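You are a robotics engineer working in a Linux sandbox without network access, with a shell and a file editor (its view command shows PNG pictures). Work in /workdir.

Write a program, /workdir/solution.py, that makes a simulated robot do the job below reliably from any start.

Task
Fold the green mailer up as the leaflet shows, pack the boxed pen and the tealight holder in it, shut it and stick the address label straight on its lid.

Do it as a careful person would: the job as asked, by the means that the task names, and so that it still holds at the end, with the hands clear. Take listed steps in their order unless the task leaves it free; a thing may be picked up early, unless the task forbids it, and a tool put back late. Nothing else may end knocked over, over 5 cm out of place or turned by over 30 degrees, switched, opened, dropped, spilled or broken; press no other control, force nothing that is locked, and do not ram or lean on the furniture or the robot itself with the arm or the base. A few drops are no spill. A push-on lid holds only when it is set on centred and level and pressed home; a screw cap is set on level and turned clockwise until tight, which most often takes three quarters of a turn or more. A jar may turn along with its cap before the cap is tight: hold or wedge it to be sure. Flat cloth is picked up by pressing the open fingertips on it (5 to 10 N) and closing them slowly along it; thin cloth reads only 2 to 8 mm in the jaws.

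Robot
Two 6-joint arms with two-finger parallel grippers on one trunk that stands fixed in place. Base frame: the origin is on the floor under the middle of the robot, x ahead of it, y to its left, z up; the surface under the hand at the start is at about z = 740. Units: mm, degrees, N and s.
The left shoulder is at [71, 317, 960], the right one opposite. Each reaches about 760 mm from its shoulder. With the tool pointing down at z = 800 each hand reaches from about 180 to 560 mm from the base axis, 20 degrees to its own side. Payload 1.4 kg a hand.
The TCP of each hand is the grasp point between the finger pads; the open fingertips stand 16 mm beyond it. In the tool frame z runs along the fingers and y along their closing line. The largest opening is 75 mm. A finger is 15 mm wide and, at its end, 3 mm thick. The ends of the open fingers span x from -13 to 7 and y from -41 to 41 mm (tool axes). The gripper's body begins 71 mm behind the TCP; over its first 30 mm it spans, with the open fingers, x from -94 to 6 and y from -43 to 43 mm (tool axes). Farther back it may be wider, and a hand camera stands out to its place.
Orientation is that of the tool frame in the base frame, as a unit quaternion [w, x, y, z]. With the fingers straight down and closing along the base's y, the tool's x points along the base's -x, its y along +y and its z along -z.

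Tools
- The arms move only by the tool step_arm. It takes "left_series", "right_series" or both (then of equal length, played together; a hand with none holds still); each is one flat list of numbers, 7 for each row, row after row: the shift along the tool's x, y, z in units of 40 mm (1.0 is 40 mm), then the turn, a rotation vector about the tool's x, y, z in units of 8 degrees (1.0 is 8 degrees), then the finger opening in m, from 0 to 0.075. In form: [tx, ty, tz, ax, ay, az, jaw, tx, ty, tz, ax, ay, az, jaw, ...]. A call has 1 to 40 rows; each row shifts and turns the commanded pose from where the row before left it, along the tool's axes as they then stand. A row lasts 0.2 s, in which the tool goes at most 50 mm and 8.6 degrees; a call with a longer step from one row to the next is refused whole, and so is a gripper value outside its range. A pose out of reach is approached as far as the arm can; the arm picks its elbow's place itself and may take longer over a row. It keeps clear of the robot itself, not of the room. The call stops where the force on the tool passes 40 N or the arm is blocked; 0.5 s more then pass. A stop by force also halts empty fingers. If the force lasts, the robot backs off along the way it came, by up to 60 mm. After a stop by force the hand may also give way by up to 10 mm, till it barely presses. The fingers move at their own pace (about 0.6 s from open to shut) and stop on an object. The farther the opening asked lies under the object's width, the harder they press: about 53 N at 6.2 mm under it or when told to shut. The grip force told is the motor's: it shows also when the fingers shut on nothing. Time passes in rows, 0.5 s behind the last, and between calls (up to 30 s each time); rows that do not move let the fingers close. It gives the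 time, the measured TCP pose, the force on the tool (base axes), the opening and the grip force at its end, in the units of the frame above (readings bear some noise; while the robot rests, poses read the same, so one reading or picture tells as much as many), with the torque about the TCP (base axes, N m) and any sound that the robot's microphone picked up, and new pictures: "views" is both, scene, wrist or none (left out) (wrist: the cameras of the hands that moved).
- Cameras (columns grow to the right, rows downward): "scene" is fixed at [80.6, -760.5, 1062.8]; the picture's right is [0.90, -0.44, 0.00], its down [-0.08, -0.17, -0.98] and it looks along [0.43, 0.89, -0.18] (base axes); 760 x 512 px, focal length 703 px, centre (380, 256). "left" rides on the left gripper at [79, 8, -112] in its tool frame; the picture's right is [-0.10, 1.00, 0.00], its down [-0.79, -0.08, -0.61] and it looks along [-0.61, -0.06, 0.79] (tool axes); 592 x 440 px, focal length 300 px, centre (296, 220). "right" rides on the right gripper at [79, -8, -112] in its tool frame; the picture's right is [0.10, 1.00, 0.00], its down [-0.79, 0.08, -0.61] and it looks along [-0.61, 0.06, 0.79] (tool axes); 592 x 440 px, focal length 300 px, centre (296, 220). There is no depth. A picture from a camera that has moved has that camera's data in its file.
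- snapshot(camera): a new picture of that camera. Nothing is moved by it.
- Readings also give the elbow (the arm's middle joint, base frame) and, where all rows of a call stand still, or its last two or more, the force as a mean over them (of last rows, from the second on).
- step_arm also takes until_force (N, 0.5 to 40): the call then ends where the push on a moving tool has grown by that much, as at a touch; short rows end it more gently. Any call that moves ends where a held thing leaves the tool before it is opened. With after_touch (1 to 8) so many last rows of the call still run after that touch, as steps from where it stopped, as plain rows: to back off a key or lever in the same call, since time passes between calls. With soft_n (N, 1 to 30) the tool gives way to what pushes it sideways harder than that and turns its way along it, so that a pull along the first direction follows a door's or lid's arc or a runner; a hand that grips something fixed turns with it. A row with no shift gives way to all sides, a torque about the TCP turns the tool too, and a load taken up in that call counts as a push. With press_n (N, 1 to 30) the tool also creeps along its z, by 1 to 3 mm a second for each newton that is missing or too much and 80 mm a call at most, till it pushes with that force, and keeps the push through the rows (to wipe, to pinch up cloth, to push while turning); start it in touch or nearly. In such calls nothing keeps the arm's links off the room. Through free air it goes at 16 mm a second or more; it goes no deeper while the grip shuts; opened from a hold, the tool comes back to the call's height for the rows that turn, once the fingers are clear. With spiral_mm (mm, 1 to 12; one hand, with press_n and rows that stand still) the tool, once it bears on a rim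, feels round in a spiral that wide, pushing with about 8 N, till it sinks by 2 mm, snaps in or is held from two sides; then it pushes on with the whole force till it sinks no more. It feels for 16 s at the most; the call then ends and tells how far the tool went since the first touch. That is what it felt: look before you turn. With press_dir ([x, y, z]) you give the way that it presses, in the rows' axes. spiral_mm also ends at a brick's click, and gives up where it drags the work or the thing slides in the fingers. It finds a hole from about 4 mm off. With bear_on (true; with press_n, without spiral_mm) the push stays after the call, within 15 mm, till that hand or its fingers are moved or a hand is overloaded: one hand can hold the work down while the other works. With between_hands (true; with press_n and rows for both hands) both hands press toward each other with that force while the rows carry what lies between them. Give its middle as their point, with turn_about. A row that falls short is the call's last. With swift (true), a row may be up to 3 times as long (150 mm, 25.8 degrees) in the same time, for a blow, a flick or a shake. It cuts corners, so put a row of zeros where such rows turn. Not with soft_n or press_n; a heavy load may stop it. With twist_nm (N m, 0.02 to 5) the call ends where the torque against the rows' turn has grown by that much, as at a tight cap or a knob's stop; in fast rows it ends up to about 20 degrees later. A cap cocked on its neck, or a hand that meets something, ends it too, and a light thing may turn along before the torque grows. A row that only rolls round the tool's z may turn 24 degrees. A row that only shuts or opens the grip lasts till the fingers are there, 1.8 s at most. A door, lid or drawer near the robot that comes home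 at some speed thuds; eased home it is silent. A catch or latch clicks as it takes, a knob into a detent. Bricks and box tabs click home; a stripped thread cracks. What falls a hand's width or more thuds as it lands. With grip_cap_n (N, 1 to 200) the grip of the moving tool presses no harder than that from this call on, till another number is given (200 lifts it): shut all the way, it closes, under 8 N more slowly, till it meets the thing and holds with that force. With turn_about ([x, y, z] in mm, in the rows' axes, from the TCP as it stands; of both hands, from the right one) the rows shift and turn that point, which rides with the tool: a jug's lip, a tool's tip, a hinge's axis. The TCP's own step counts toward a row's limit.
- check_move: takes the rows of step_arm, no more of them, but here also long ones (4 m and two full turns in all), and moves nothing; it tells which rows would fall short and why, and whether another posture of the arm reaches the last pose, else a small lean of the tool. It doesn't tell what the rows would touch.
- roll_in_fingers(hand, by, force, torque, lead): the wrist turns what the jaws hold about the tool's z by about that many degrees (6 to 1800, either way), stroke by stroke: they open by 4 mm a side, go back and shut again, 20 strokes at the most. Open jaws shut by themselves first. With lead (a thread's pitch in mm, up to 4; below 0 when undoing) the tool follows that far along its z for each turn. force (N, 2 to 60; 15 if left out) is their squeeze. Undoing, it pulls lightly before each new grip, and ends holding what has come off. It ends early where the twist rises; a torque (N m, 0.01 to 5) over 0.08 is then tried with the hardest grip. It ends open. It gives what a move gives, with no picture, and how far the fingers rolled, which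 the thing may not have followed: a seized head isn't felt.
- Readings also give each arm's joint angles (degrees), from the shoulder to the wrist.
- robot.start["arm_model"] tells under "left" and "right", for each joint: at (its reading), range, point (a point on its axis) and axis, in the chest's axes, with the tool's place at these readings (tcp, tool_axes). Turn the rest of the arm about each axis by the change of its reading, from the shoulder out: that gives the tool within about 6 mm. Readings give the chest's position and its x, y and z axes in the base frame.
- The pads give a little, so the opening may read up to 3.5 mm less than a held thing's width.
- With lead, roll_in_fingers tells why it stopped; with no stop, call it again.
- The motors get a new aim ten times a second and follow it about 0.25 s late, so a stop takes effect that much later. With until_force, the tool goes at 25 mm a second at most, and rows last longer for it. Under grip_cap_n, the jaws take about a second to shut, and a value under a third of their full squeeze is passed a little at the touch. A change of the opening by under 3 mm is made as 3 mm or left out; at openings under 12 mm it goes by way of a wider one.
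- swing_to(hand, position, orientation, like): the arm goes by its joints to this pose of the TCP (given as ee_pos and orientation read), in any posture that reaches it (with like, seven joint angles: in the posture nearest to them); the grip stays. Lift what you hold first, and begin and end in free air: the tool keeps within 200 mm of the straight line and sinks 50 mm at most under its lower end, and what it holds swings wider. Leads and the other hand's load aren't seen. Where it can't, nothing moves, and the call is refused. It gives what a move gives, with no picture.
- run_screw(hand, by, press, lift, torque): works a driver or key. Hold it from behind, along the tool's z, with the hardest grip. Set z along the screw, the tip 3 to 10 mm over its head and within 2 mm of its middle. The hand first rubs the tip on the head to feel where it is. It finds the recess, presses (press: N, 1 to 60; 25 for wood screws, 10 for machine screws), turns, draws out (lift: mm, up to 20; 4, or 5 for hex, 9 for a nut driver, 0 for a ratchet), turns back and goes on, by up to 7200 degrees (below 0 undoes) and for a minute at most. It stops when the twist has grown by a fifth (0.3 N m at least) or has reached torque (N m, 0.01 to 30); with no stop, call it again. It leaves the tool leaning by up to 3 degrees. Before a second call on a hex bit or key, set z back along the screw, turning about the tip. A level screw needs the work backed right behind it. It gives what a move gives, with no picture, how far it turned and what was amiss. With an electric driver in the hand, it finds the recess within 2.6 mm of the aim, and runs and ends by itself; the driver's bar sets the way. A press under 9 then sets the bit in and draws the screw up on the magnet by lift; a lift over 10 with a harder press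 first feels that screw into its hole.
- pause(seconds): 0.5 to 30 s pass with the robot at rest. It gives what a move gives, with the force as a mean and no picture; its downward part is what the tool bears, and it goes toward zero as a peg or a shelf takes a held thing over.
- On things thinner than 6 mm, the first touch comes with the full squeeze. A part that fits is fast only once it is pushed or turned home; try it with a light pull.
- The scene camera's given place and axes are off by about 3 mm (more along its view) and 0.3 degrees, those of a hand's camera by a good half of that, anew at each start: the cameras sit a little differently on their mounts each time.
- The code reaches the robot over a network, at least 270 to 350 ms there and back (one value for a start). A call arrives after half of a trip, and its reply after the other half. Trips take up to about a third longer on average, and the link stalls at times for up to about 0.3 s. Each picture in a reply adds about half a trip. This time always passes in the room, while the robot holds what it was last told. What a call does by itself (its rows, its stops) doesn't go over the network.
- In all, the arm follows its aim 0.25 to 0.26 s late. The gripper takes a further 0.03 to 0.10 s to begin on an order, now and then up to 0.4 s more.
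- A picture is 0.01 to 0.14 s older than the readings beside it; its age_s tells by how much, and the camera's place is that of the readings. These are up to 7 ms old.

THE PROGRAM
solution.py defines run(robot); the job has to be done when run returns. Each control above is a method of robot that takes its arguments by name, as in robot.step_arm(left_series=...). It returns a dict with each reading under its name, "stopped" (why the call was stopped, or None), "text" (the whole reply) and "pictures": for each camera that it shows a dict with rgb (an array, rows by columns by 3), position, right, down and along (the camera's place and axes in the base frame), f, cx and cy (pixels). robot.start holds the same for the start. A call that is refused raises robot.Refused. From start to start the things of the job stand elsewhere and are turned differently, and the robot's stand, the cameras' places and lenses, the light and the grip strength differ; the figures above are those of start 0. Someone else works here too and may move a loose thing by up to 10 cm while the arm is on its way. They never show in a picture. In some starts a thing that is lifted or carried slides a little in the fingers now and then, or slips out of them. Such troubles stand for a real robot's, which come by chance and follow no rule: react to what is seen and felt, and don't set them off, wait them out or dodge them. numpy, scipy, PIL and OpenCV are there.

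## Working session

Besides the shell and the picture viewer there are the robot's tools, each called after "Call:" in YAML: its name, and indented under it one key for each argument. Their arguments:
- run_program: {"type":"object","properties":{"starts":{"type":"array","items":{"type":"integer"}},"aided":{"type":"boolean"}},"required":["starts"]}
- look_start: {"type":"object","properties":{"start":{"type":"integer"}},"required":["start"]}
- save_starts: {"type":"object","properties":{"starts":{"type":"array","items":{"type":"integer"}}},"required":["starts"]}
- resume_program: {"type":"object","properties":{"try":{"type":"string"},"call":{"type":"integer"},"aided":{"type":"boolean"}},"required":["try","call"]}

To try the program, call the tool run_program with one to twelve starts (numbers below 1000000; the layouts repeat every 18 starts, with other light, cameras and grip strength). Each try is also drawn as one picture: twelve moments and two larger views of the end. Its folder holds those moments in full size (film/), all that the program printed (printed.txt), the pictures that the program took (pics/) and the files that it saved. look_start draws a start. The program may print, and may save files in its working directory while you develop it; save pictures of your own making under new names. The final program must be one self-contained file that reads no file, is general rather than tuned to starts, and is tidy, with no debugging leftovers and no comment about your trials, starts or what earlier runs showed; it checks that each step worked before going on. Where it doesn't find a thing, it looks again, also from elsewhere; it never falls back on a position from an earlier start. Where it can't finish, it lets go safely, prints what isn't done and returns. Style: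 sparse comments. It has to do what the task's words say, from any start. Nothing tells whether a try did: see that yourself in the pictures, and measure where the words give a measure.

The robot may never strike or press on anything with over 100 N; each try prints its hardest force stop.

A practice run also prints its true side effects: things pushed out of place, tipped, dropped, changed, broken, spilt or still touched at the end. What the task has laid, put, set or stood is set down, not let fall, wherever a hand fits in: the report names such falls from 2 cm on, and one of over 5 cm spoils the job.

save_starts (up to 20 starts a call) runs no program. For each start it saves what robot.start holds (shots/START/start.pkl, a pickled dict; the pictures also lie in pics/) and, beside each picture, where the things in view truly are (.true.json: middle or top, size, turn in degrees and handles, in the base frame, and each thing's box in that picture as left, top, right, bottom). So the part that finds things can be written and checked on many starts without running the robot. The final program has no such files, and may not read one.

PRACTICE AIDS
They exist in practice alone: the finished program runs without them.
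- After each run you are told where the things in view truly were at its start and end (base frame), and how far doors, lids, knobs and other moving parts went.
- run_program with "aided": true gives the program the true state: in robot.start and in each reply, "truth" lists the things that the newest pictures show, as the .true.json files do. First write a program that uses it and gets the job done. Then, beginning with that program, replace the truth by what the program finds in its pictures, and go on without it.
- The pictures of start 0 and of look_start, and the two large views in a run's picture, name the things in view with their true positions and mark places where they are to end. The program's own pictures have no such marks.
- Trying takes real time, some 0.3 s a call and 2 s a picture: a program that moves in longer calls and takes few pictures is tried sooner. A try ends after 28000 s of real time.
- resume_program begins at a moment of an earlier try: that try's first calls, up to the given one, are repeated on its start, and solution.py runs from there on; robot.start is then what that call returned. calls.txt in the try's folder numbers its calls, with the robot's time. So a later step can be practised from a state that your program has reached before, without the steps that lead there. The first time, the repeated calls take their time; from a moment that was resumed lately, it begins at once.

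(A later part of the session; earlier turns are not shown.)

```bash
cd /workdir && cat src/30_sight.py src/34_desk.py src/36_things.py
```

```text
# ---------------------------------------------------------------- pictures


class View:
    """A picture with the pose T of its camera."""

    def __init__(self, name, picture):
        self.name, self.f = name, picture['f']
        self.centre = vec(picture['cx'], picture['cy']) - 0.5
        axes = np.c_[picture['right'], picture['down'], picture['along']]
        self.given = self.T = pose(picture['position'], Rotation.from_matrix(axes).as_matrix())
        self.rgb = cv2.GaussianBlur(picture['rgb'].astype(np.float32), (0, 0), 0.7)
        r, g, b = cv2.split(self.rgb)
        self.excess = g - r
        self.green, self.yellow = (g - r) / (g + r + 20), (g - b) / (g + b + 20)
        self.clear = np.ones(g.shape, np.float32)

    def pixel(self, P, T=None):
        Q = apply(inv(self.T if T is None else T), P)
        return np.where(Q[..., 2:] > 15, Q[..., :2] / np.maximum(Q[..., 2:], 1) * self.f + self.centre, -1e4)

    def ray(self, px):
        px = (np.asarray(px, float) - self.centre) / self.f
        return np.concatenate([px, np.ones(px.shape[:-1] + (1,))], -1) @ self.T[:3, :3].T

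    def onto(self, px, z):
        ray, eye = self.ray(px), self.T[:3, 3]
        return eye + ray * (z - eye[2]) / np.minimum(ray[..., 2:], -1e-3)

    def hide(self, parts):
        """Marks where the robot is in the way."""
        for part in parts:
            Q = apply(inv(self.T), part[:, :3])
            ahead = Q[:, 2] > part[:, 3] + 12
            if ahead.sum() < 2:
                continue
            ring = np.array([(cosd(a), sind(a)) for a in range(0, 360, 45)])
            spread = (part[ahead, 3] + 2.5)[:, None, None] * ring
            px = (Q[ahead, None, :2] + spread) / Q[ahead, None, 2:] * self.f + self.centre
            cv2.fillConvexPoly(self.clear, cv2.convexHull(np.int32(np.clip(px.reshape(-1, 2), -5000, 5000))), 0.0)


def sample(image, px, blank=0.0):
    flat = np.float32(px).reshape(-1, 2)
    rows = np.zeros((-(-len(flat) // 1024) * 1024 or 1024, 2), np.float32)
    rows[:len(flat)] = flat
    out = cv2.remap(image, rows.reshape(-1, 1024, 2), None, cv2.INTER_LINEAR, borderValue=(blank,) * 3)
    return out.reshape((-1,) + image.shape[2:])[:len(flat)].reshape(np.shape(px)[:-1] + image.shape[2:])


def across(view, P, along, T=None):
    """Where edge points show, and the picture's unit normal to the edge there."""
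    px = view.pixel(P, T)
    t = view.pixel(P + along, T) - px
    return px, np.c_[t[:, 1], -t[:, 0]] / np.maximum(np.linalg.norm(t, axis=1), 1e-9)[:, None]


def nearest_peak(response, offsets, valid):
    """In each row, the place of the strong valid peak that lies nearest to the middle."""
    left, mid, right = response[:, :-2], response[:, 1:-1], response[:, 2:]
    peak = valid[:, 1:-1] & (mid >= left) & (mid > right)
    peak &= mid > 0.5 * np.where(peak, mid, 0).max(1, keepdims=True)
    k = np.where(peak, np.abs(offsets[1:-1]), np.inf).argmin(1)
    rows = np.arange(len(k))
    a, b, c = left[rows, k], mid[rows, k], right[rows, k]
    shift = np.clip(0.5 * (a - c) / np.minimum(a - 2 * b + c, -1e-6), -1, 1)
    return offsets[1:-1][k] + shift * (offsets[1] - offsets[0]), peak.any(1)


FINGER_OUTLINE = np.array([(-29.1, 0.8, -12.6), (-19.1, 0.1, -0.7), (-6.9, 0, 12.4), (-4.2, -0.1, 14.1),
                           (4.9, 0.2, 15.1), (6.2, 2.4, 14.2), (5.9, 7.5, -12.2), (6.3, 22.2, -48.1)])


def camera_mount(view, mount, jaw):
    """The camera's pose in the tool frame, from the outline of the open fingers."""
    P, along = [], []
    for sign in (1, -1):
        line = (FINGER_OUTLINE + vec(0, jaw / 2, 0)) * vec(1, sign, 1)
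        for a, b in zip(line[:-1], line[1:]):
            count = int(max(3, np.linalg.norm(b - a) / 2.5))
            P += [a + (b - a) * t for t in (np.arange(count) + 0.5) / count]
            along += [unit(b - a) * sign] * count
    P, along, light, x = np.array(P), np.array(along), view.rgb.mean(-1), np.zeros(6)

    def placed(x):
        return mount @ pose(x[:3], rot(x[3:]))

    for reach in (10, 4, 2, 2):
        px, n = across(view, P, along, placed(x))
        t = np.arange(-reach - 1.5, reach + 1.6, 0.5)
        profile = sample(light, px[:, None] + t[:, None] * n[:, None])
        rise = profile[:, 4:] - profile[:, :-4]
        shift, ok = nearest_peak(rise, t[2:-2], rise > 12)
        seen = px + shift[:, None] * n
        x = least_squares(lambda x: np.r_[2 * ((view.pixel(P, placed(x)) - seen) * n).sum(1)[ok], x[:3] / 1.5,
                                          x[3:] / 0.2], x, loss='soft_l1').x
    return placed(x), np.mean(ok & (np.abs(shift) < 0.6))


# ---------------------------------------------------------------- tracking the mailer

RIM = np.vstack([np.c_[p.rim, np.full(len(p.rim), k)] for k, p in enumerate(PANELS)])
RIM_PANEL = RIM[:, 7].astype(int)
ERRORS = {'left': slice(0, 24), 'right': slice(24, 48), 'scene': slice(48, 54)}
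PLACE, ANGLES = slice(54, 57), slice(57, 73)


class Outline:
    """The edges of the card that a view should show: steps from green to anything else, and cut edges on green."""

    def __init__(self, view, frames):
        F, eye = np.array(frames)[RIM_PANEL], view.T[:3, 3]
        P = np.einsum('nij,nj->ni', F[:, :3, :3], RIM[:, :3]) + F[:, :3, 3]
        out, face = np.einsum('nij,nj->ni', F[:, :3, :3], RIM[:, 3:6]), F[:, :3, 2]
        face = face * np.sign(((eye - P) * face).sum(1))[:, None]
        keep = sample(view.clear, view.pixel(P)) > 0.99
        P, out, face, cut, panel = P[keep], out[keep], face[keep], RIM[keep, 6] > 0, RIM_PANEL[keep]
        edge, along = P + face * CARD / 2, np.cross(out, face)
        px, n = across(view, edge, along)
        n *= np.sign(((view.pixel(edge + out) - px) * n).sum(1))[:, None]
        width = ((view.pixel(edge - face * CARD) - px) * n).sum(1)
        far = np.linalg.norm(edge - eye, axis=1)
        seen = (1 - card_hit(frames, eye, edge)) * far < 2

        def green_at(offset):
            return np.isfinite(card_hit(frames, eye, eye + view.ray(px + offset[:, None] * n)))

        inner, outer = green_at(np.full(len(px), -3.0)), green_at(np.maximum(width, 0) + 3)
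        step = seen & inner & ~outer & ~green_at(np.full(len(px), 1.5))
        line = seen & inner & outer & cut & (width > 1.0)
        keep = step | line
        self.P, self.n, self.line = np.where(line[:, None], P, edge)[keep], n[keep], line[keep]
        self.width, self.panel, self.scale = width[keep], panel[keep], view.f / far[keep]
        self.view, self.frames, self.px = view, frames, view.pixel(self.P)

    def slopes(self):
        """How far the edges move in the picture with the camera's pose, the mailer's place and the folds."""
        T, rad = self.view.T, np.pi / 180
        Q = apply(inv(T), self.P)
        g = np.c_[self.n, -(self.n * Q[:, :2]).sum(1) / Q[:, 2]] * self.view.f / Q[:, 2:]
        w = g @ T[:3, :3].T
        columns = [-g, np.cross(g, Q) * rad, w[:, :2], np.cross(self.P - self.frames[0][:3, 3], w)[:, 2:] * rad]
        for k in range(1, len(PANELS)):
            F = self.frames[k]
            turn = np.cross(self.P - apply(F, PANELS[k].pivot), w) @ (F[:3, :3] @ PANELS[k].axis)
            columns.append((turn * CARRIES[self.panel, k] * rad)[:, None])
        return np.hstack(columns)

    def measure(self, reach):
        """How many pixels from its place each edge is seen, and whether it is seen."""
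        view, most = self.view, np.ceil(np.max(reach, initial=2))
        t = np.arange(-most - 4.5, most + 4.6, 0.5)
        px = self.px[:, None] + t[:, None] * self.n[:, None]
        green, excess, clear = (sample(image, px) for image in (view.green, view.excess, view.clear))

        def at(profile, steps):
            return profile[:, 8 + steps:len(t) - 8 + steps]

        near = (np.abs(t[8:-8]) <= np.reshape(reach, (-1, 1))) & (at(clear, -6) > 0.99) & (at(clear, 6) > 0.99)
        fall = at(excess, -2) - at(excess, 2)
        step = nearest_peak(fall, t[8:-8], near & (at(green, -6) > 0.08) & (at(green, 5) < 0.04) & (fall > 5))
        wide = (self.width > 4)[:, None]
        rims = np.where(wide, np.minimum(at(excess, -8), at(excess, 8)), np.minimum(at(excess, -6), at(excess, 6)))
        dip = rims - (at(excess, -1) + at(excess, 1)) / 2
        line = nearest_peak(dip, t[8:-8], near & (rims > 9) & (dip > 0.45 * rims))
        return np.where(self.line, line[0], step[0]), np.where(self.line, line[1], step[1])


class Tracker:
    """Kalman filter over the errors of both arms and of the scene camera, the mailer's place and its folds."""

    def __init__(self):
        self.x = np.zeros(73)
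        self.P = np.diag(np.r_[ERROR_SPREAD, ERROR_SPREAD, 3, 3, 6, 0.3, 0.3, 0.3, 100, 100, 30, np.full(16, 0.3)] ** 2)
        self.mount = {}

    @property
    def place(self):
        return self.x[PLACE]

    @property
    def M(self):
        return mailer_frame(self.place)

    def error(self, side):
        return self.x[ERRORS[side]]

    def angle(self, name):
        return self.x[ANGLES][FOLDS.index(name)]

    def doubt(self, name):
        return np.sqrt(np.diag(self.P)[ANGLES][FOLDS.index(name)])

    def frames(self):
        return panel_frames(self.M, self.x[ANGLES])

    def expect(self, name, angle, doubt):
        k = ANGLES.start + FOLDS.index(name)
        self.P[k, :] = self.P[:, k] = 0
        self.x[k], self.P[k, k] = angle, doubt ** 2

    def loosen(self, shift, turn):
        self.P[PLACE, PLACE] += np.diag(vec(shift, shift, turn) ** 2)

    def camera(self, view, x=None):
        e = (self.x if x is None else x)[ERRORS[view.name]]
        if view.name == 'scene':
            return view.given @ pose(e[:3], rot(e[3:]))
        return true_pose(view.name, view.joints, e) @ self.mount[view.name]

    def fit(self, view, reaches=(30, 18, 10, 6, 3, 2, 2)):
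        """Takes in a picture if enough of the card's edges are found in it; gives the share found of each panel."""
        start = self.camera(view)
        H = np.zeros((25, 73))
        H[6:, 54:] = np.eye(19)
        for k in range(73)[ERRORS[view.name]]:
            D = inv(start) @ self.camera(view, self.x + 0.01 * np.eye(73)[k])
            H[:6, k] = np.r_[D[:3, 3], rotvec(D[:3, :3])] / 0.01
        wobble = 0.2 if view.name == 'scene' else 1.0
        S = H @ self.P @ H.T + np.diag(np.r_[np.full(3, 0.5 * wobble), np.full(3, 0.12 * wobble), np.full(19, 0.02)] ** 2)
        prior, y = np.linalg.inv(S), np.zeros(25)
        for most in reaches:
            view.T = start @ pose(y[:3], rot(y[3:6]))
            edges = Outline(view, panel_frames(mailer_frame(self.place + y[6:9]), self.x[ANGLES] + y[9:]))
            J = edges.slopes()
            miss, found = edges.measure(np.clip(3 * np.sqrt((J @ S * J).sum(1)), 2, most))
            step, noise = np.zeros(25), 0.5 + edges.scale * np.where(edges.line, 1.5, 1.0)
            for _ in range(4):
                weight = found / (1 + ((miss - J @ step) / (0.3 + most / 3)) ** 2) / noise ** 2
                A = prior + (J.T * weight) @ J
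                step = np.linalg.solve(A, J.T @ (weight * miss) - prior @ y)
            y += step
        view.T = start @ pose(y[:3], rot(y[3:6]))
        view.edges, view.good = edges, found & (np.abs(miss - J @ step) < 0.8 + 0.6 * edges.scale)
        view.share, view.surprise = view.good.sum() / (len(found) + 10), y @ prior @ y
        if view.share < 0.4:
            view.T = start
            return False
        gain = self.P @ H.T @ prior
        self.x += gain @ y
        self.P -= gain @ (S - np.linalg.inv(A)) @ gain.T
        self.P = (self.P + self.P.T) / 2
        return True

    def search(self, views, shift, turn):
        """Looks for the mailer, folded as it is believed to be, far round its last place."""
        frames = panel_frames(np.eye(4), self.x[ANGLES])
        F = np.array(frames)[RIM_PANEL]
        inner, outer = (np.einsum('nij,nj->ni', F[:, :3, :3], RIM[:, :3] + d * RIM[:, 3:6]) + F[:, :3, 3] for d in (-9, 12))
        place, tests = self.place.copy(), []
        for view in views:
            view.T = self.camera(view)
            card, wood = (view.green > 0.08) & (view.yellow > 0.03), (view.green < -0.05) & (view.yellow > 0.09)
            free = np.isinf(card_hit(frames, apply(inv(self.M), view.T[:3, 3]), outer))
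            tests.append((view, cv2.GaussianBlur((np.float32(card) - 0.7 * wood) * view.clear, (0, 0), 1.5),
                          np.vstack([inner[::5], outer[free][::3]]),
                          np.r_[np.ones(len(inner[::5])), -np.ones(len(outer[free][::3]))]))
        for reach, step, swing, notch in ((shift, 12, turn, 5), (12, 3, 6, 1.5)):
            offsets = np.c_[grid(*[np.arange(-reach, reach + 1, step)] * 2)]
            offsets, best = np.c_[offsets, np.zeros(len(offsets))], (-np.inf, place)
            for yaw in np.arange(-swing, swing + 0.1, notch):
                M = mailer_frame(place + vec(0, 0, yaw))
                score = sum(sample(image, view.pixel(apply(M, P) + offsets[:, None])) @ sign
                            for view, image, P, sign in tests)
                if score.max() > best[0]:
                    best = score.max(), place + offsets[score.argmax()] + vec(0, 0, yaw)
            place = best[1]
        self.P[PLACE, :] = self.P[:, PLACE] = 0
        self.x[PLACE] = place
        self.loosen(10, 3)
        return best[0]
# ---------------------------------------------------------------- the room on the desk

CELL = 6.0
CORNER, CELLS = vec(120, -750, DESK), (130, 250, 50)
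PLINTH = vec(-90, -520, 780), vec(172, 520, 872)


def tint(rgb):
    r, g, b = np.moveaxis(np.log(rgb + 6), -1, 0)
    return np.stack([r - g, g - b, g], -1)


def wood_tints(views, M):
    """For each camera, the colour of the desk round the flat blank."""
    frames = panel_frames(M, np.zeros(len(FOLDS)))
    ring = apply(M, RIM[:, :3] + 12 * RIM[:, 3:6])
    ring = ring[card_distance(frames, np.c_[ring, np.zeros(len(ring))]).min(0) > 8]
    found = {}
    for view in views:
        px = view.pixel(ring)
        found.setdefault(view.name, []).append(tint(sample(view.rgb, px))[sample(view.clear, px) > 0.99])
    return {name: np.median(np.vstack(rows), 0) for name, rows in found.items()}


class Desk:
    """Whatever is not seen as bare wood stands in the way, as high as no picture sees wood past it."""

    def __init__(self, views, M):
        self.wood = wood_tints(views, M)
        floor = grid(*[CORNER[k] + CELL * np.arange(CELLS[k]) for k in (0, 1)], [DESK])
        masks = [self.bare(view, M) for view in views]
        wood = sum(sample(mask[0], view.pixel(floor)) > 0.9 for view, mask in zip(views, masks)).reshape(CELLS[:2]) > 0
        along = wood[:, 40:-40].mean(1)
        self.edge = CORNER[0] + CELL * np.argmax(along > 0.4 * along[:50].max())
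        taken, solid = floor[:, 0] > max(self.edge + 15, 190), np.zeros(CELLS, bool)
        for level in range(CELLS[2]):
            for view, mask in zip(views, masks):
                taken[taken] = sample(mask[1], view.pixel(floor[taken] + UP * CELL * level)) < 0.9
            if not level:
                taken = ndimage.binary_opening(taken.reshape(CELLS[:2]), np.ones((3, 3)), border_value=1).ravel()
            solid[..., level] = taken.reshape(CELLS[:2])
        self.height, self.field = solid.sum(-1) * CELL, np.float32(ndimage.distance_transform_edt(~solid, CELL) - CELL)

    def bare(self, view, M):
        off = tint(view.rgb) - self.wood[view.name]
        wood = (np.abs(off[..., 0]) < 0.09) & (np.abs(off[..., 1]) < 0.16) & (np.abs(off[..., 2] + 0.1) < 0.7)
        card = np.zeros(wood.shape, np.uint8)
        for panel in PANELS:
            inside = apply(M, panel.corners)
            if view.pixel(inside).min() > -1e4:
                cv2.fillConvexPoly(card, np.int32(view.pixel(inside)), 1)
        card = cv2.dilate(card, np.ones((9, 9))) & (view.green > -0.03)
        return [cv2.morphologyEx(mask * view.clear, cv2.MORPH_OPEN, np.ones((5, 5))) for mask in (wood, wood | (card > 0))]

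    def distance(self, P):
        """From the things on the desk and from the robot's plinth."""
        cell = np.rint((P - CORNER) / CELL).astype(int)
        inside = np.clip(cell, 0, np.subtract(CELLS, 1))
        things = self.field[inside[..., 0], inside[..., 1], inside[..., 2]] + CELL * np.maximum(cell - inside, 0)[..., 2]
        return np.minimum(things, np.linalg.norm(np.maximum(np.maximum(PLINTH[0] - P, P - PLINTH[1]), 0), axis=-1))
# ---------------------------------------------------------------- the pen, the tealight holder and the label


def soft(x):
    return np.clip(x, 0, 1)


def whiteness(off):
    return soft((off[..., 2] - off[..., 1] + 0.05) / 0.3) * soft((-0.04 - off[..., 0]) / 0.06)


def plan_view(views, images, P):
    """The images' mean at points of a level plane; steep views count most."""
    total, count = 0.0, 1e-4
    for view, image in zip(views, images):
        px, ray = view.pixel(P), view.T[:3, 3] - P
        weight = (ray[:, 2] ** 2 / (ray * ray).sum(1)) ** 3 * sample(view.clear, px)
        total, count = total + weight * sample(image, px), count + weight
    return np.float32(total / count).reshape(int(len(P) ** 0.5), -1)


class Thing:
    """Known by the colour of its top against a band round it; half is half its length and width, or its radius."""

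    def __init__(self, name, half, height, likeness):
        self.name, self.half, self.height, self.likeness = name, vec(*half), height, likeness
        self.round = len(half) == 1

    def template(self, yaw, step):
        count = int((np.linalg.norm(self.half) + 10) / step)
        P = grid(*[step * np.arange(-count, count + 1)] * 2) @ rz(yaw)[:2, :2]
        beyond = np.linalg.norm(P, axis=1) - self.half if self.round else (np.abs(P) - self.half).max(1)
        inside = soft(0.5 - beyond / 3)
        band, rim = soft(0.5 - (beyond - 8) / 3) - inside, inside * soft(0.5 + (beyond + 8) / 3)
        return np.float32((inside / inside.sum() + rim / rim.sum()) / 2 - band / band.sum()).reshape(2 * count + 1, -1)

    def locate(self, views, wood, near, reach, foot):
        """Its place (x, y, yaw) if it stands so high over the desk, and a score from 0 to 1."""
        images = [np.float32(self.likeness(tint(view.rgb) - wood[view.name])) for view in views]
        place, yaws = vec(*near[:2], 0), np.arange(-180, 0, 7.5)
        for reach, step in ((reach, 3.0), (6, 0.75)):
            span = np.arange(-1, 1, step / (reach + self.half.max() + 24)) * (reach + self.half.max() + 24)
            P = grid(place[0] + span, place[1] + span, [DESK + foot + self.height])
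            plan, best = plan_view(views, images, P), 0.0
            if not self.round:
                plan = cv2.morphologyEx(plan, cv2.MORPH_CLOSE, np.ones((2 * int(7 / step) + 1,) * 2))
            for yaw in [0.0] if self.round else yaws:
                score = cv2.filter2D(plan, -1, self.template(yaw, step), borderType=cv2.BORDER_CONSTANT)
                if score.max() > best:
                    best, place = score.max(), vec(*P[score.argmax(), :2], yaw)
            yaws = place[2] + np.arange(-6, 6.1, 0.5)
        return place, best


PEN = Thing('boxed pen', (67.5, 20), 17, lambda off: soft((-0.44 - off[..., 1]) / 0.16))
TEALIGHT = Thing('tealight holder', (18.5,), 20, lambda off: (whiteness(off) - soft(off[..., 0] / 0.1 + 0.2)) / 2)
LABEL = Thing('address label', (32, 43), 0, whiteness)
```

```bash
cd /workdir && cat exp/dev.py exp/e2.py
```

```text
import pickle,os,time,traceback
np.set_printoptions(precision=1,suppress=True,linewidth=220)
SHORT={'front wall':'front','back wall':'back','right outer wall':'right outer','left outer wall':'left outer','right wall top':'right top','left wall top':'left top','right inner wall':'right inner','left inner wall':'left inner','tuck flap':'tuck','left lid wing':'left wing','right lid wing':'right wing'}
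ABBR=lambda n:n if ' ' not in n else ''.join(w[0] for w in n.split()).capitalize()
class Spy:
    def __init__(s,robot): s._r=robot;s.start=robot.start;s.n=0;s.ang={};s.things={};s.note(robot.start);s.log=[]
    def note(s,r):
        s.last=r
        for t in r.get('truth',[]):
            s.things[t['name']]=t
            if t['name'].startswith('green mailer ') and 'now' in t: s.ang[SHORT.get(t['name'][13:],t['name'][13:])]=t['now']
    def __getattr__(s,name):
        f=getattr(s._r,name)
        if name=='Refused': return f
        def call(**k):
            r=f(**k);s.n+=1;s.note(r)
            extra=[l for l in r['text'].split('\n') if not any(w in l for w in ('_ee_pos','_orientation','_wrist_','_finger_gap','_grasp_force','_joint angles','_elbow','mean force','chest','joints allow','picture')) and not l.startswith('t:') and l.strip()]
            if r.get('stopped'): print('   !',s.n,r['stopped'][:60 if 'held' in r['stopped'] else 130],*([] if 'held thing' in r['stopped'] else ['FL',r['left_wrist_force'],'FR',r['right_wrist_force']]),*[l for l in extra if 'stopped' not in l])
            elif extra and extra!=['taken']: print('   !',s.n,*extra)
            return r
        return call
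def key(r): return '/workdir/tmp/state/%s_%s_%s.pkl'%(r['t'],r['left_ee_pos'],r['right_ee_pos'])
def nearest(r):
    import glob
    F=glob.glob('/workdir/tmp/state/*.pkl');me=np.r_[r['t']*5,r['left_ee_pos'],r['right_ee_pos']]
    def d(f):
        a,b,c=os.path.basename(f)[:-4].split('_');return np.linalg.norm(np.r_[float(a)*5,eval(b),eval(c)]-me)
    f=min(F,key=d);print('resume',os.path.basename(f)[:8],'off %.1f'%d(f));return f
def say(rig,tag,side=None,tip=TIP):
    s=rig.robot;m=s.things.get('green mailer');Mi=inv(rig.track.M);o=[]
    for h in ([side] if side else []):
        o+=['err',ints(apply(Mi@rig.tool(h),tip)-apply(Mi@rig.aim(h),tip)),'F',ints(Mi[:3,:3]@rig.reply[h+'_wrist_force']),'gap %.0f'%rig.gap(h)]
    if m: o+=['dM',ints(true_place(rig)-rig.track.place),*(['tilt',m['tilt']] if m['tilt'] else [])]
    print(s.n,tag,*o,changed(s))
def changed(s):
    old=s.__dict__.setdefault('shown',{});o=' '.join('%s=%d'%(ABBR(k),v) for k,v in s.ang.items() if abs(v-old.get(k,0))>=1.5)
    old.update({k:v for k,v in s.ang.items() if abs(v-old.get(k,0))>=1.5});return o
def ints(v): return ','.join('%d'%round(x) for x in v)
def true_place(rig):
    m=rig.robot.things['green mailer'];return vec(*m['centre'][:2],m['yaw'])+getattr(rig,'gauge',0)
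def cheat(rig):
    rig.track.x[PLACE]=true_place(rig)
    for k,v in rig.robot.ang.items(): rig.track.expect(k,v,2)
def est(rig):
    print('    est-true',rig.track.place-true_place(rig),' '.join('%s=%.0f/%d(%.0f)'%(ABBR(k),rig.track.angle(k),v,rig.track.doubt(k)) for k,v in rig.robot.ang.items() if abs(rig.track.angle(k)-v)>=2.5))
_fit=Tracker.fit
def fit_logged(self,view,*a,**k):
    rec=dict(x=self.x.copy(),P=self.P.copy(),mount=dict(self.mount),n=SPY.n,name=view.name,ang=dict(SPY.ang),m=SPY.things.get('green mailer'),reply={k:v for k,v in SPY.last.items() if k!='truth'},gauge=getattr(RIG,'gauge',0))
    ok=_fit(self,view,*a,**k)
    pickle.dump(rec,open('fits.pkl','ab'))
    if not ok or view.surprise>40 or view.share<.55: print('   fit',SPY.n,view.name,ok,'share %.2f of %d surprise %.0f'%(view.share,len(view.good),view.surprise))
    return ok
Tracker.fit=fit_logged
def stages(robot,steps,stop=None):
    global SPY,RIG
    spy=SPY=Spy(robot);rig=RIG=Rig(spy);done=[]
    if robot.start['t']>0:
        d=pickle.load(open(nearest(robot.start),'rb'));done=d['done'];rig.__dict__.update(d['rig']);spy.n=d['n'];spy.ang={**d['ang'],**spy.ang};spy.things={**d['things'],**spy.things}
        rig.track=Tracker();rig.track.__dict__.update(d['track'])
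        for h in SIDE: a=Arm(h,robot.start);a.__dict__.update(d['arms'][h]);rig.arms[h]=a
    def save(name):
        done.append(name)
        pickle.dump(dict(done=done,rig={k:v for k,v in rig.__dict__.items() if k not in('robot','reply','track','arms')},track=rig.track.__dict__,arms={h:a.__dict__ for h,a in rig.arms.items()},n=spy.n,ang=spy.ang,things=spy.things),open(key(rig.reply),'wb'))
        print('== %s done: call %d t %.0f'%(name,spy.n,rig.reply['t']))
    try:
        for name,f in steps:
            if name in done: continue
            f(rig)
            if name=='find' and 'green mailer' in spy.things: rig.gauge=rig.track.place-true_place(rig);rig.gauge[2]=0;print('gauge',rig.gauge)
            save(name)
            if name==stop: break
    except Exception as e: print('ERROR',repr(e),*['%s:%d'%(x.name,x.lineno) for x in traceback.extract_tb(e.__traceback__)][1:])
def snap(rig,*c):
    for x in c: rig.reply={**rig.reply,**rig.robot.snapshot(camera=x)}

def tell(h,tag): say(h.rig,tag,h.side,h.tip)
def clear(rig,side,tag=''):
    """least distances of the arm as it stands from each panel (true angles)"""
    ang=[rig.robot.ang.get(n,0) for n in FOLDS];F=panel_frames(mailer_frame(true_place(rig)),ang)
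    o=[]
    for name,p in zip(('f+','f-','body','wrist','boom','cam'),rig.parts(side)):
        d=card_distance(F,p).min(1);o+=['%s:%s=%.0f'%(name,ABBR(PANELS[k].name),d[k]) for k in np.argsort(d)[:3] if d[k]<4]
    print('     near',tag,*o)
def press(h,point,stance,force):
    h.travel(h.at((*point,35),*stance),jaw=0)
    h.move([h.at((*point,8),*stance),h.at((*point,4),*stance),h.at((*point,4),*stance)],push=[(0,0,0),(0,0,0),(0,0,-force)],speed=7);h.rig.holder=h.side
def rise(rig,side,by=35):
    rig.holder=None
    T=rig.aim(side);rig.move(side,[T,shifted(T,UP*by)],push=(0,0,0))
def refit(rig,shift=2,turn=1):
    rig.track.loosen(shift,turn)
    for x in rig.views(): rig.track.fit(x)
    est(rig)
def both(rig,make,**options):
    if not rig.play({side:make(side) for side in SIDE},**options): raise Failed('stopped')
def pry(rig,side,v,hold,back=-4,lean=9,co=.3,N=7,top=50,jaw=50,cam=-104):
    name=side+(' back ear' if v>0 else ' front ear')
    press(Hand(rig,OTHER[side]),(55,v),hold,14)
    mk=lambda:Hand(rig,side).finger(5,-jaw/2);w=mk();S=(cam,lean,back)
    w.travel(w.at((165,v,30),*S),jaw=jaw,views='both');refit(rig)
    for attempt in range(4):
        w=mk();A=np.arange(0,top+1,5)
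        w.move([w.at((158,v,6),*S),w.at((158,v,0),*S),w.at((158,v,0),*S),w.at((148,v,0),*S),w.at((148,v,0),*S)],push=[(0,0,0),(0,0,-3),(0,0,-4),(-N+2,0,-3.5),(-N-1,0,-2.5)],speed=5);tell(w,'pushed')
        w.move([w.at((EAR_U+53*cosd(a),v,1+53*sind(a)),cam,lean-co*a,back) for a in A],push=[(-N*cosd(a),0,-N*sind(a)) for a in A]);tell(w,'top')
        w.move([w.at((EAR_U+r*cosd(top),v,1+r*sind(top)),cam,lean-co*top,back) for r in (54,62)]+[w.at((165,v,30),*S)],push=(0,0,0),views='both')
        rig.track.expect(name,8,8);refit(rig);tell(w,'off')
        if rig.robot.ang.get(name,9)>6: break
def natural(side,point,lean,spin):
    way=point-arm_base(side)
    return tip_at(point,rz(atan2d(way[1],way[0]))@ry(-lean)@rz(spin*SIDE[side])@DOWN)
def drag(rig,goal,spots=((130,0),(130,0))):
    for attempt in range(3):
        start=rig.track.place.copy();miss=np.subtract(goal,start)
        if np.hypot(*miss[:2])<10 and abs(miss[2])<3: break
        def at(side,s,z):
            u,v=spots[side=='right'];return natural(side,apply(mailer_frame(start+s*miss),(OUT[side]*u,v,z)),20,-40)
        for side in SIDE: rig.travel(side,at(side,0,35),jaw=0)
        def path(side):
            way=unit(at(side,1,0)[:3,3]-at(side,0,0)[:3,3])
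            return rig.line(side,[at(side,0,8),at(side,0,4),at(side,0,4)]+[at(side,s,4) for s in np.linspace(0,1,7)[1:]]+[at(side,1,4),at(side,1,4),at(side,1,40)],push=[(0,0,0),(0,0,0),(0,0,-6)]+[way*2.5-UP*6]*7+[(0,0,0)]*2,speed=10)
        steps={side:path(side) for side in SIDE};n=max(map(len,steps.values()))
        steps={side:[s[int(round(k))] for k in np.linspace(0,len(s)-1,n)] for side,s in steps.items()}
        rig.play(steps,views='both')
        rig.track.x[PLACE]=goal;refit(rig,10,4);print('dragged to',rig.track.place)
def square(rig): drag(rig,(345,-10,-90))
def lift(rig):
    pry(rig,'left',86,(-90,20,-15),back=-4)
def folded(panel,**folds):
    return panel_frames(np.eye(4),[folds.get(n.replace(' ','_'),0) for n in FOLDS])[INDEX[panel]]
def grip(pu,pv,beta,opt):
    z=-vec(cosd(beta),np.sign(pv)*sind(beta),0);x=opt*vec(-sind(beta),np.sign(pv)*cosd(beta),0)
    return tip_at((pu,pv,CARD/2),np.c_[x,np.cross(z,x),z])
def put(w,T): return w.put(apply(T,TIP),T[:3,:3])
def step(w,poses,tag,jaw=None,push=None,**k):
    w.move(poses,jaw,push,**k);tell(w,tag)
def leave(rig,side):
    rise(rig,side,25);rig.park(side)
def scoop(rig,side,wall,G,jaw=30):
    ear='right_%s_ear'%wall;F=lambda e:folded(ear.replace('_',' '),**{ear:e});R=(F(40)@G)[:3,:3];pu,pv,_=apply(G,TIP)
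    w=Hand(rig,side).finger(0,-jaw/2);at=lambda u,z:w.put((u,pv,z),R);on=lambda e,u:w.put(apply(F(e),(u,pv,0)),R)
    w.travel(at(170,22),jaw=jaw);w.move([at(158,7)],speed=8);rig.settle(side)
    step(w,[at(143,6.5)],'under',speed=5)
    step(w,[on(22,142),on(32,139),on(40,135),on(41,pu)],'lifted',push=[(0,0,1),(-1,0,1),(-2,0,1),(-2,0,0)],speed=6)
    w=Hand(rig,side)
    step(w,[put(w,F(40)@G)]*3,'shut',jaw=0,push=(0,0,0),speed=6)
def turn(rig,side,wall,G,T,goal,A):
    ear='right_%s_ear'%wall;start=rig.track.place.copy()
    for a in A:
        e,F,s=ramp(a,T);w=Hand(rig,side,mailer_frame(start+s*(goal-start)))
        step(w,[put(w,folded(ear.replace('_',' '),**{wall:a,ear:e})@G)],'a=%d e=%d'%(a,e),push=(0,0,-F),speed=10)
    rig.track.x[PLACE]=start+s*(goal-start)
def release(rig,side):
    T=rig.aim(side);rig.move(side,[T,T,T@pose((0,0,-45))],jaw=[15,30,30],push=(0,0,0),views='both');say(rig,'off')
GB=grip(128,105,27,-1)
TB=[(0,40,3,0),(30,35,4,.2),(60,28,5,.5),(80,10,6,.7),(92,-3,7,.8),(105,-25,9,.9),(125,-38,13,1),(150,-44,17,1)]
def take_back(rig):
    scoop(rig,'left','back',GB);leave(rig,'right')
def back(rig):
    turn(rig,'left','back',GB,TB,vec(385,-40,-65),(30,60,80,92,105,125,140,150))
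    turn(rig,'left','back',GB,[(79,0,0,1),(92,-3,1,1),(105,-20,2,1),(125,-34,5,1)],vec(385,-40,-65),(125,105,92,79))
    turn(rig,'left','back',GB,[(79,0,0,1),(80,0,0,1)],vec(425,-20,-72),(79,))
    release(rig,'left');cheat(rig)
GF=grip(128,-105,38,1)
TF=[(0,40,3,0),(30,26,4,.2),(60,20,5,.5),(80,8,6,.7),(92,-3,7,.8),(105,-10,9,.9),(130,-12,13,1)]
def take_front(rig):
    cheat(rig);pry(rig,'right',-86,(-90,25,-5),back=-4);scoop(rig,'right','front',GF);leave(rig,'left')
def front(rig):
    turn(rig,'right','front',GF,TF,vec(405,-10,-85),(60,92,130));cheat(rig)
def flatten(rig):
    cheat(rig);w=Hand(rig,'left');a0=rig.track.angle('front')
    at=lambda a,gap=3:w.at(apply(folded('front',front=a),(30,-HALF_V-57,1.3-gap)),-90,20,-15)
    w.travel(at(a0,35),jaw=0);step(w,[at(a0,8),at(a0),at(a0+3)],'on',push=[(0,0,0),(0,1,-4),(0,3,-13)],speed=8)
    T=rig.aim('right');rig.move('right',[T,T,T@pose((0,0,-70))],jaw=[15,35,35],push=(0,0,0));tell(w,'let go')
    for a,F in ((145,(0,3,-16)),(160,(0,2,-19)),(170,(0,1,-22)),(176,(0,0,-25))): step(w,[at(a)],'a=%d'%a,push=F,speed=8)
    snap(rig,'scene')
    step(w,[at(160),at(140),at(120),at(104),shifted(at(95,20),UP*40)],'off',push=[(0,1,-12),(0,2,-8),(0,2,-3),(0,0,0),(0,0,0)]);cheat(rig)
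def take(rig,side,panel,G,away=55,jaw=30,**folds):
    w=Hand(rig,side);T=put(w,folded(panel,**folds)@G)
    w.travel(T@pose((0,0,-away)),jaw=jaw);step(w,[T],'in',speed=10);step(w,[T,T],'shut',jaw=0)
GH=grip(86,100,41,1)
def held(rig,side,a,lift=0,tilt=0,place=None):
    return put(Hand(rig,side,None if place is None else mailer_frame(place)),pose((0,0,lift),ry(tilt))@folded('back',back=a)@GH)
def hold(rig,side):
    cheat(rig);rig.rest=rig.track.angle('back');take(rig,side,'back',GH,jaw=45,back=max(rig.rest,83))
    step(Hand(rig,side),[held(rig,side,85)],'upright',push=(0,0,-10));rig.holder=side;cheat(rig)
def hem_ear(rig,side,r=42):
    w=Hand(rig,side);e0=rig.track.angle(side+' front ear');a=rig.track.angle('front')
    def at(e,gap=3,a=90):
        F=folded('right front ear',front=a,right_front_ear=e);p=apply(F,(EAR_U+r,-HALF_V-30,1.3-gap-1.3))
        jaw=np.clip(p[1]+HALF_V+3+(8 if e<120 else 0),8 if e<170 else 0,75)
        return w.finger(0,-jaw/2-1.5).at(p,-180,35,0),jaw,F[:3,2]*3.7*min(max(e-e0,0),.4*e+9)/r*vec(1,e<110,1)*.7
    w.travel(shifted(at(e0,16,a)[0],UP*50+w.force((25,0,0))),jaw=8);step(w,[at(e0,16,a)[0]],'behind',speed=12)
    for E in ((e0,15,30,45),(60,75,90),(105,120),(135,150),(165,172,172)):
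        P,J,F=zip(*[at(e) for e in E]);step(w,P,'e=%d'%E[-1],jaw=J,push=F)
    snap(rig,'scene')
    P,J,F=zip(*[at(e) for e in (160,140,120,100)]);step(w,list(P)+[shifted(at(90,10)[0],UP*50+w.force((35,0,0)))],'off',jaw=list(J)+[J[-1]],push=(0,0,0),speed=16);cheat(rig)
def push_ear(rig,side,wall,top=125,r=42):
    s=1 if wall=='back' else -1;w=Hand(rig,side);e0=rig.track.angle('%s %s ear'%(side,wall));a=rig.track.angle(wall);ear='right_%s_ear'%wall
    def at(e,r=r,gap=5):
        F=folded(ear.replace('_',' '),**{wall:a,ear:e});out,back=ramp(e,[(0,38,0),(90,40,-10 if s>0 else -5),(125,40,-12 if s>0 else -5)])
        return w.at(apply(F,(EAR_U+r,s*(HALF_V+35),-gap)),-170,out,back),F[:3,2]*3.7*min(max(e-e0,0),.4*e+9+max(-e0,0)*.4)/r
    w.travel(shifted(at(e0,r,16)[0],UP*45+w.force((25,0,0))),jaw=0);step(w,[at(e0,r,16)[0]],'behind',speed=12)
    for E in ((e0,15,30,45,60,75,90),(105,top)): step(w,[at(e)[0] for e in E],'e=%d'%E[-1],push=[at(e)[1] for e in E])
    E=(100,75,55);step(w,[at(e)[0] for e in E]+[shifted(at(50,r,12)[0],UP*45+w.force((35,0,0)))],'off',push=(0,0,0),speed=16);cheat(rig)
def ears(rig,side):
    push_ear(rig,side,"back",135);push_ear(rig,side,"front",130)
ROLL=[(0,0,0,50,8,0,0),(1,15,8,48,12,-.3,1),(2,30,15,45,20,-1,1),(3,45,18,42,30,-1.5,.5),(4,60,22,38,40,-2,0),(5,75,32,33,52,-2.3,-.7),(6,86,52,28,60,-3.3,-2.5),(7,90,78,22,0,-4,-4),(8,90,100,18,0,-4,-5.5),
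      (9,90,120,13,0,-3,-5.5),(10,90,140,8,0,-2,-4.5),(11,90,160,3,0,-1,-3),(12,90,180,0,0,0,0)]
def roll_pose(w,k,r=48,dz=0,du=0):
    phi,psi,lean,jaw,fu,fz=ramp(k,ROLL);d=lambda a:vec(cosd(a),0,sind(a))
    p=vec(HALF_U+du,-15,1.3+dz)+69.1*d(phi)+6.6*d(phi+psi/2)+r*d(phi+psi)-2.8*d(phi+psi+90)
    if k>=7: jaw=(99.6-1.5-p[0])/cosd(lean)
    return w.finger(0,jaw/2+1.5).at(p,-90,lean,-18),jaw if k<12 else 0,vec(fu,0,fz)
def held2(rig,side,lift=0,tilt=0):
    M=rig.track.M;return M@pose((0,0,lift),ry(tilt*OUT[side]))@inv(M)@rig.gripped
def under(rig,side,first=True):
    o=OTHER[side];h=Hand(rig,o);w=Hand(rig,side);rest=rig.rest
    w.travel(roll_pose(w,0,dz=25,du=50)[0],jaw=8)
    H=(lambda *a:held(rig,o,rest,*a)) if first else (lambda *a:held2(rig,o,*a))
    rig.holder=None;step(h,[H(),H(15,6)],'lifted',push=(0,0,0))
    step(w,[roll_pose(w,0,dz=18,du=45)[0],roll_pose(w,0,dz=18)[0]],'under',speed=10)
    step(h,[H(),held(rig,o,82) if first else H()],'down',push=[(0,0,0),(0,0,-12)]);rig.holder=o;cheat(rig)
def roll(rig,side,first=True):
    o=OTHER[side];w=Hand(rig,side)
    for K in ((1,2),(3,4),(5,6),(7,8),(9,10)):
        P,J,F=zip(*[roll_pose(w,k) for k in K]);step(w,P,'k=%d'%K[-1],jaw=J,push=F)
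        if K[-1]==6 and first: rig.holder=None;step(Hand(rig,o),[held(rig,o,90)],'upright');rig.holder=o
def latch(rig,side):
    w=Hand(rig,side);rig.holder=None
    def rep(): pass #print('    ',[rig.robot.ang[side+n] for n in(' outer',' top',' inner')],rig.reply[side+'_grasp_force'],'z %.0f'%(apply(rig.tool(side),w.tip)[2]-DESK),'lean',rotvec(rig.tool(side)[:3,:3]@rig.aim(side)[:3,:3].T))
    def at(gap,lean,deep=52): return w.at(vec(99.6,-10,70)+deep*vec(sind(lean),0,-cosd(lean))-gap/2*vec(cosd(lean),0,sind(lean)),-90,-lean,-18)
    step(w,[at(34,3,46),at(24,7),at(15,7),at(15,7),at(15,7)],'closing',jaw=[34,24,15,12,12],push=[(0,0,0),(0,0,2),(0,0,3),(0,0,3),(0,0,3)],speed=5);rep()
    for lean,F in ((7,18),(7,29),(5,29),(3,29),(1,29)):
        if 'click' in rig.reply['text']: break
        step(w,[at(12,lean)]*2,'lean %d'%lean,push=(0,0,-F));rep()
    P=at(9,0);step(w,[P,P,P],'ease',jaw=[12,0,0],push=(0,0,-8));rig.gripped=rig.tool(side)
def swap(rig):
    T=rig.aim('right');rig.move('right',[T,T,T@pose((0,0,-60))],jaw=[15,35,35],push=(0,0,0));rig.holder='left';cheat(rig)
def let_go(rig):
    rig.holder=None
    for side in SIDE:
        T=rig.tool(side);rig.move(side,[T,T,T@pose((0,0,-85))],jaw=[15,30,30],push=(0,0,0));rig.park(side)
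    cheat(rig)
def thing(rig,name):
    t=rig.robot.things[name];return mailer_frame(vec(*t['centre'][:2],t['yaw'])+rig.gauge)
def where(rig,name):
    t=rig.robot.things[name];P=apply(inv(mailer_frame(true_place(rig)-rig.gauge)),t['centre']);print('   ',name,P,wrap(t['yaw']-rig.robot.things['green mailer']['yaw']),t.get('tilt'))
def jaws(rig,jaw,*sides,rows=3,**k):
    rig.play({s:[(rig.arms[s].joints,jaw,rig.arms[s].push*(jaw==0))]*rows for s in sides},**k)
def fetch(rig,M,camera,out,back,jaw):
    w=Hand(rig,'left',M);at=lambda z:w.at((0,0,z),camera,out,back)
    w.travel(at(75),jaw=jaw);w.move([at(34)]);rig.settle('left');step(w,[at(13)],'down',speed=6)
    jaws(rig,0,'left',rows=6,grip_cap_n=20);step(w,[at(125)],'up',speed=20)
def pen(rig):
    fetch(rig,thing(rig,'boxed pen'),0,20,0,68);cheat(rig)
    w=Hand(rig,'left');at=lambda v,z,b=-13:w.at((0,v+2,z+2),0,20,b)
    w.travel(at(12,105),pace=.6);w.move([at(12,30)]);rig.settle('left');where(rig,'boxed pen');step(w,[at(12,8),at(12,7)],'set',push=[(0,0,0),(0,0,-3)],speed=5)
    jaws(rig,50,'left',grip_cap_n=200);tell(w,'open');where(rig,'boxed pen')
    step(w,[at(10,40)],'up');jaws(rig,0,'left');step(w,[at(-24,40,-8),at(-24,10,-8)],'before');
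    step(w,[at(11,10,-15),at(11,10,-15),at(5,10,-15),at(0,110)],'pushed',speed=8,views='both');where(rig,'boxed pen');cheat(rig)
def tealight(rig):
    M=thing(rig,'tealight holder');M[:3,:3]=rz(-60)
    fetch(rig,M,-90,0,-22,75);cheat(rig)
    w=Hand(rig,'left');at=lambda z:w.at((0,-18,z),-90,0,-22)
    w.travel(at(105),pace=.6);w.move([at(35)]);rig.settle('left');where(rig,'tealight holder');step(w,[at(8),at(7)],'set',push=[(0,0,0),(0,0,-3)],speed=5)
    jaws(rig,68,'left',grip_cap_n=200);step(w,[at(110)],'open',views='both');where(rig,'tealight holder');where(rig,'boxed pen');cheat(rig)
def take_wall(rig,side):
    w=Hand(rig,side);at=lambda z:w.at((95,-32,z),-90,0,-27)
    w.travel(at(100),jaw=35);step(w,[at(45)],'wall');step(w,[at(45)]*3,'shut',jaw=0,push=[(0,0,0),(0,0,0),(0,0,-10)]);rig.holder=side
GT=grip(52,279,58,-1)
def carry(rig,side,goal):
    rig.holder=None;M=rig.track.M;T=rig.tool(side);N=mailer_frame(goal)@inv(M)@T
    rig.move(side,[T,shifted(T,UP*6),shifted(N,UP*6),N,N],push=[(0,0,0)]*4+[(0,0,-10)]);cheat(rig);say(rig,'carried');print(rig.track.place)
def nearer(rig):
    take_wall(rig,'left');cheat(rig);carry(rig,'left',(388,0,-90));jaws(rig,30,'left');rig.move('left',[rig.aim('left')@pose((0,0,-60))])
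def crease_tuck(rig):
    b=rig.track.angle('back');take(rig,'right','tuck',GT,jaw=40,back=b,lid=rig.track.angle('lid'));w=Hand(rig,'right');h=Hand(rig,'left');rig.holder=None
    F=lambda t,L:folded('tuck',back=b,lid=L,tuck=t)
    def go(T,L,P,D):
        both(rig,lambda s:w.steps([put(w,F(t,l)@GT) for t,l in zip(T,L)],push=P) if s=='right' else h.steps([rig.aim('left')]*2,push=(0,-P[-1][1]*.5,-D)));tell(w,'t,L=%d,%d'%(T[-1],L[-1]))
    go((25,50,70),(3,0,0),[(0,t/25,0) for t in (25,50,70)],14)
    go((85,95),(-8,-16),[(0,4,-2),(0,5.5,-3)],15)
    go((104,112),(-22,-28),[(0,6,-4),(0,7,-5)],16);snap(rig,'scene')
    go((90,60),(-15,-5),[(0,3,0),(0,0,0)],12)
    jaws(rig,30,*SIDE)
    rig.play({s:rig.line(s,[rig.aim(s)@pose((0,0,-60))]) for s in SIDE});say(rig,'off');cheat(rig)
def hem_pose(rig,side,L=None,M=None):
    w=Hand(rig,side,M);F=folded('lid',back=rig.track.angle('back'),lid=rig.track.angle('lid') if L is None else L);up=side=='left'
    return w,lambda u,d,jaw:w.finger(0,jaw/2*(-1 if up else 1)).put(apply(F,(u,201,d-1)),F[:3,:3]@rx(-90)@ry(58)@rz(180*up)@rx(180))
def hem(rig,side):
    cheat(rig);w,at=hem_pose(rig,side)
    w.travel(shifted(at(132,-18,0),w.force((40,0,25))),jaw=0);step(w,[at(132,-14,0)],'behind')
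    def go(tag,*W): step(w,[at(*x[:3]) for x in W],tag,jaw=[x[2] for x in W],push=[(-x[3],-x[4],0) for x in W],speed=8)
    go('w=60',(131,0,0,0,1),(125,24,26,.7,2.2),(110,41,47,1.5,1.8))
    go('w=135',(88,45,53,2.5,.5),(65,40,48,3,0),(50,32,40,2.5,-1))
    go('shut',(48,22,28,0,0),(48,8,9,0,0),(48,7,0,0,0),(48,7,0,0,0));cheat(rig)
def need(rig,name,least):
    if rig.robot.ang[name]<least: raise Failed(name)
def take_lid(rig,side):
    cheat(rig);w,at=hem_pose(rig,side)
    w.travel(at(170,15,30),jaw=30);step(w,[at(50,15,30)],'in');step(w,[at(50,2,3)]*3,'shut',jaw=0);cheat(rig)
    w,at=hem_pose(rig,side,0,mailer_frame((405,0,-98)));step(w,[at(50,2,3)],'moved');rig.holder=side;cheat(rig)
def unhem(rig,side,to=130):
    w,at=hem_pose(rig,side);W=((48,16,22),(48,16,22),(80,20,28),(to,20,28))
    step(w,[at(*x) for x in W],'open',jaw=[x[2] for x in W],push=(0,0,0),views='scene');cheat(rig)
def hem_left(rig):
    take_lid(rig,'right');hem(rig,'left');need(rig,'left wing',150)
def hem_right(rig):
    rig.holder=None;unhem(rig,'right',175);rig.holder='left';hem(rig,'right');need(rig,'right wing',150);rig.holder=None;unhem(rig,'right',150)
def lower(rig):
    cheat(rig);P=[]
    for L in (0,16,32,48): h,at=hem_pose(rig,'left',L);P.append(at(48,7,8))
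    step(h,P,'L=48',push=(0,0,-9),speed=8);cheat(rig)
def together(rig,steps,**k):
    n=max(map(len,steps.values()));return rig.play({side:[s[int(round(i))] for i in np.linspace(0,len(s)-1,n)] for side,s in steps.items()},**k)
def corner(rig,L,t,jaw,gap=1,r=42,M=None):
    return Hand(rig,'right',M).finger(0,jaw/2).at(apply(folded('tuck',back=rig.track.angle('back'),lid=L,tuck=t),(25,242.5+r,-gap)),0,22,30-L)
def bend(rig):
    cheat(rig);L=rig.track.angle('lid');w=Hand(rig,'right').finger(0,37.5);h=Hand(rig,'left');H=rig.aim('left')
    w.travel(corner(rig,L,0,75,25),jaw=75);step(w,[corner(rig,L,0,75,4)],'over')
    def push(t,share): return folded('tuck',back=90,lid=L,tuck=t)[:3,2]*min(10*t,4*t+230)/42*share
    def go(*W):
        P=[push(t,s) for t,j,s in W];J=[x[1] for x in W]
        together(rig,{'right':w.steps([corner(rig,L,t,j) for t,j,s in W],J,P,speed=8),'left':h.steps([H]*len(W),push=[vec(0,-p[1],-9) for p in P])},views='both');tell(w,'t=%d'%W[-1][0]);tell(h,'   L')
    go((15,75,1),(30,75,1),(45,75,1))
    go((60,75,1),(75,75,1),(90,75,1))
    go((105,66,1),(118,52,.9))
    go((120,44,.5),(120,42,0),(120,42,0));rig.L=L
def tuck(rig):
    M=rig.track.M;cheat(rig);unhem(rig,'left',150);w=Hand(rig,'right');L=rig.L;T=rig.aim('right')
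    hinge=apply(rig.track.M,(0,HALF_V,HEIGHT));L0=rig.track.angle('lid')
    for A in ((54,60),(66,70)): step(w,[turn_about(hinge,rig.track.M[:3,0]*(a-L0))@T for a in A],'L=%d'%A[-1],push=(0,0,-4),speed=6,views='both')
    T=rig.aim('right');step(w,[T,T,T@pose((0,0,-50))],'off',jaw=[60,62,62],push=(0,0,0),views='scene');cheat(rig);need(rig,'tuck',85)
def shut(rig):
    cheat(rig);w=Hand(rig,'right');b=rig.track.angle('back');L0=rig.track.angle('lid')
    at=lambda L,up=0:w.at(apply(folded('lid',back=b,lid=L),(0,220,-up)),0,25,-10)
    w.travel(at(L0,25),jaw=0);step(w,[at(L0,3),at(80),at(86)],'down',push=[(0,0,0),(0,0,-8),(0,0,-12)],speed=6)
    step(w,[at(92)]*2,'home',push=(0,0,-20));step(w,[at(90),at(90,50)],'off',push=(0,0,0));rig.park('right','left');snap(rig,'scene');say(rig,'end');print(rig.robot.ang)
STEPS=[('find',find_blank),('lift',lift),('take_back',take_back),('back',back),('take_front',take_front),('front',front),('flatten',flatten),
       ('hold',lambda r:hold(r,'right')),('ears',lambda r:ears(r,'left')),('under',lambda r:under(r,'left')),('roll',lambda r:roll(r,'left')),('latch',lambda r:latch(r,'left')),('swap',swap),
       ('ears2',lambda r:ears(r,'right')),('under2',lambda r:under(r,'right',False)),('roll2',lambda r:roll(r,'right',False)),('latch2',lambda r:latch(r,'right')),
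       ('let_go',let_go),('pen',pen),('tealight',tealight),('nearer',nearer),('hem_left',hem_left),('hem_right',hem_right),('lower',lower),('bend',bend),('tuck',tuck),('shut',shut)]
DRY_ANGLES=eval(os.environ.get('A','{}'))
def run(robot): stages(robot,STEPS)
```

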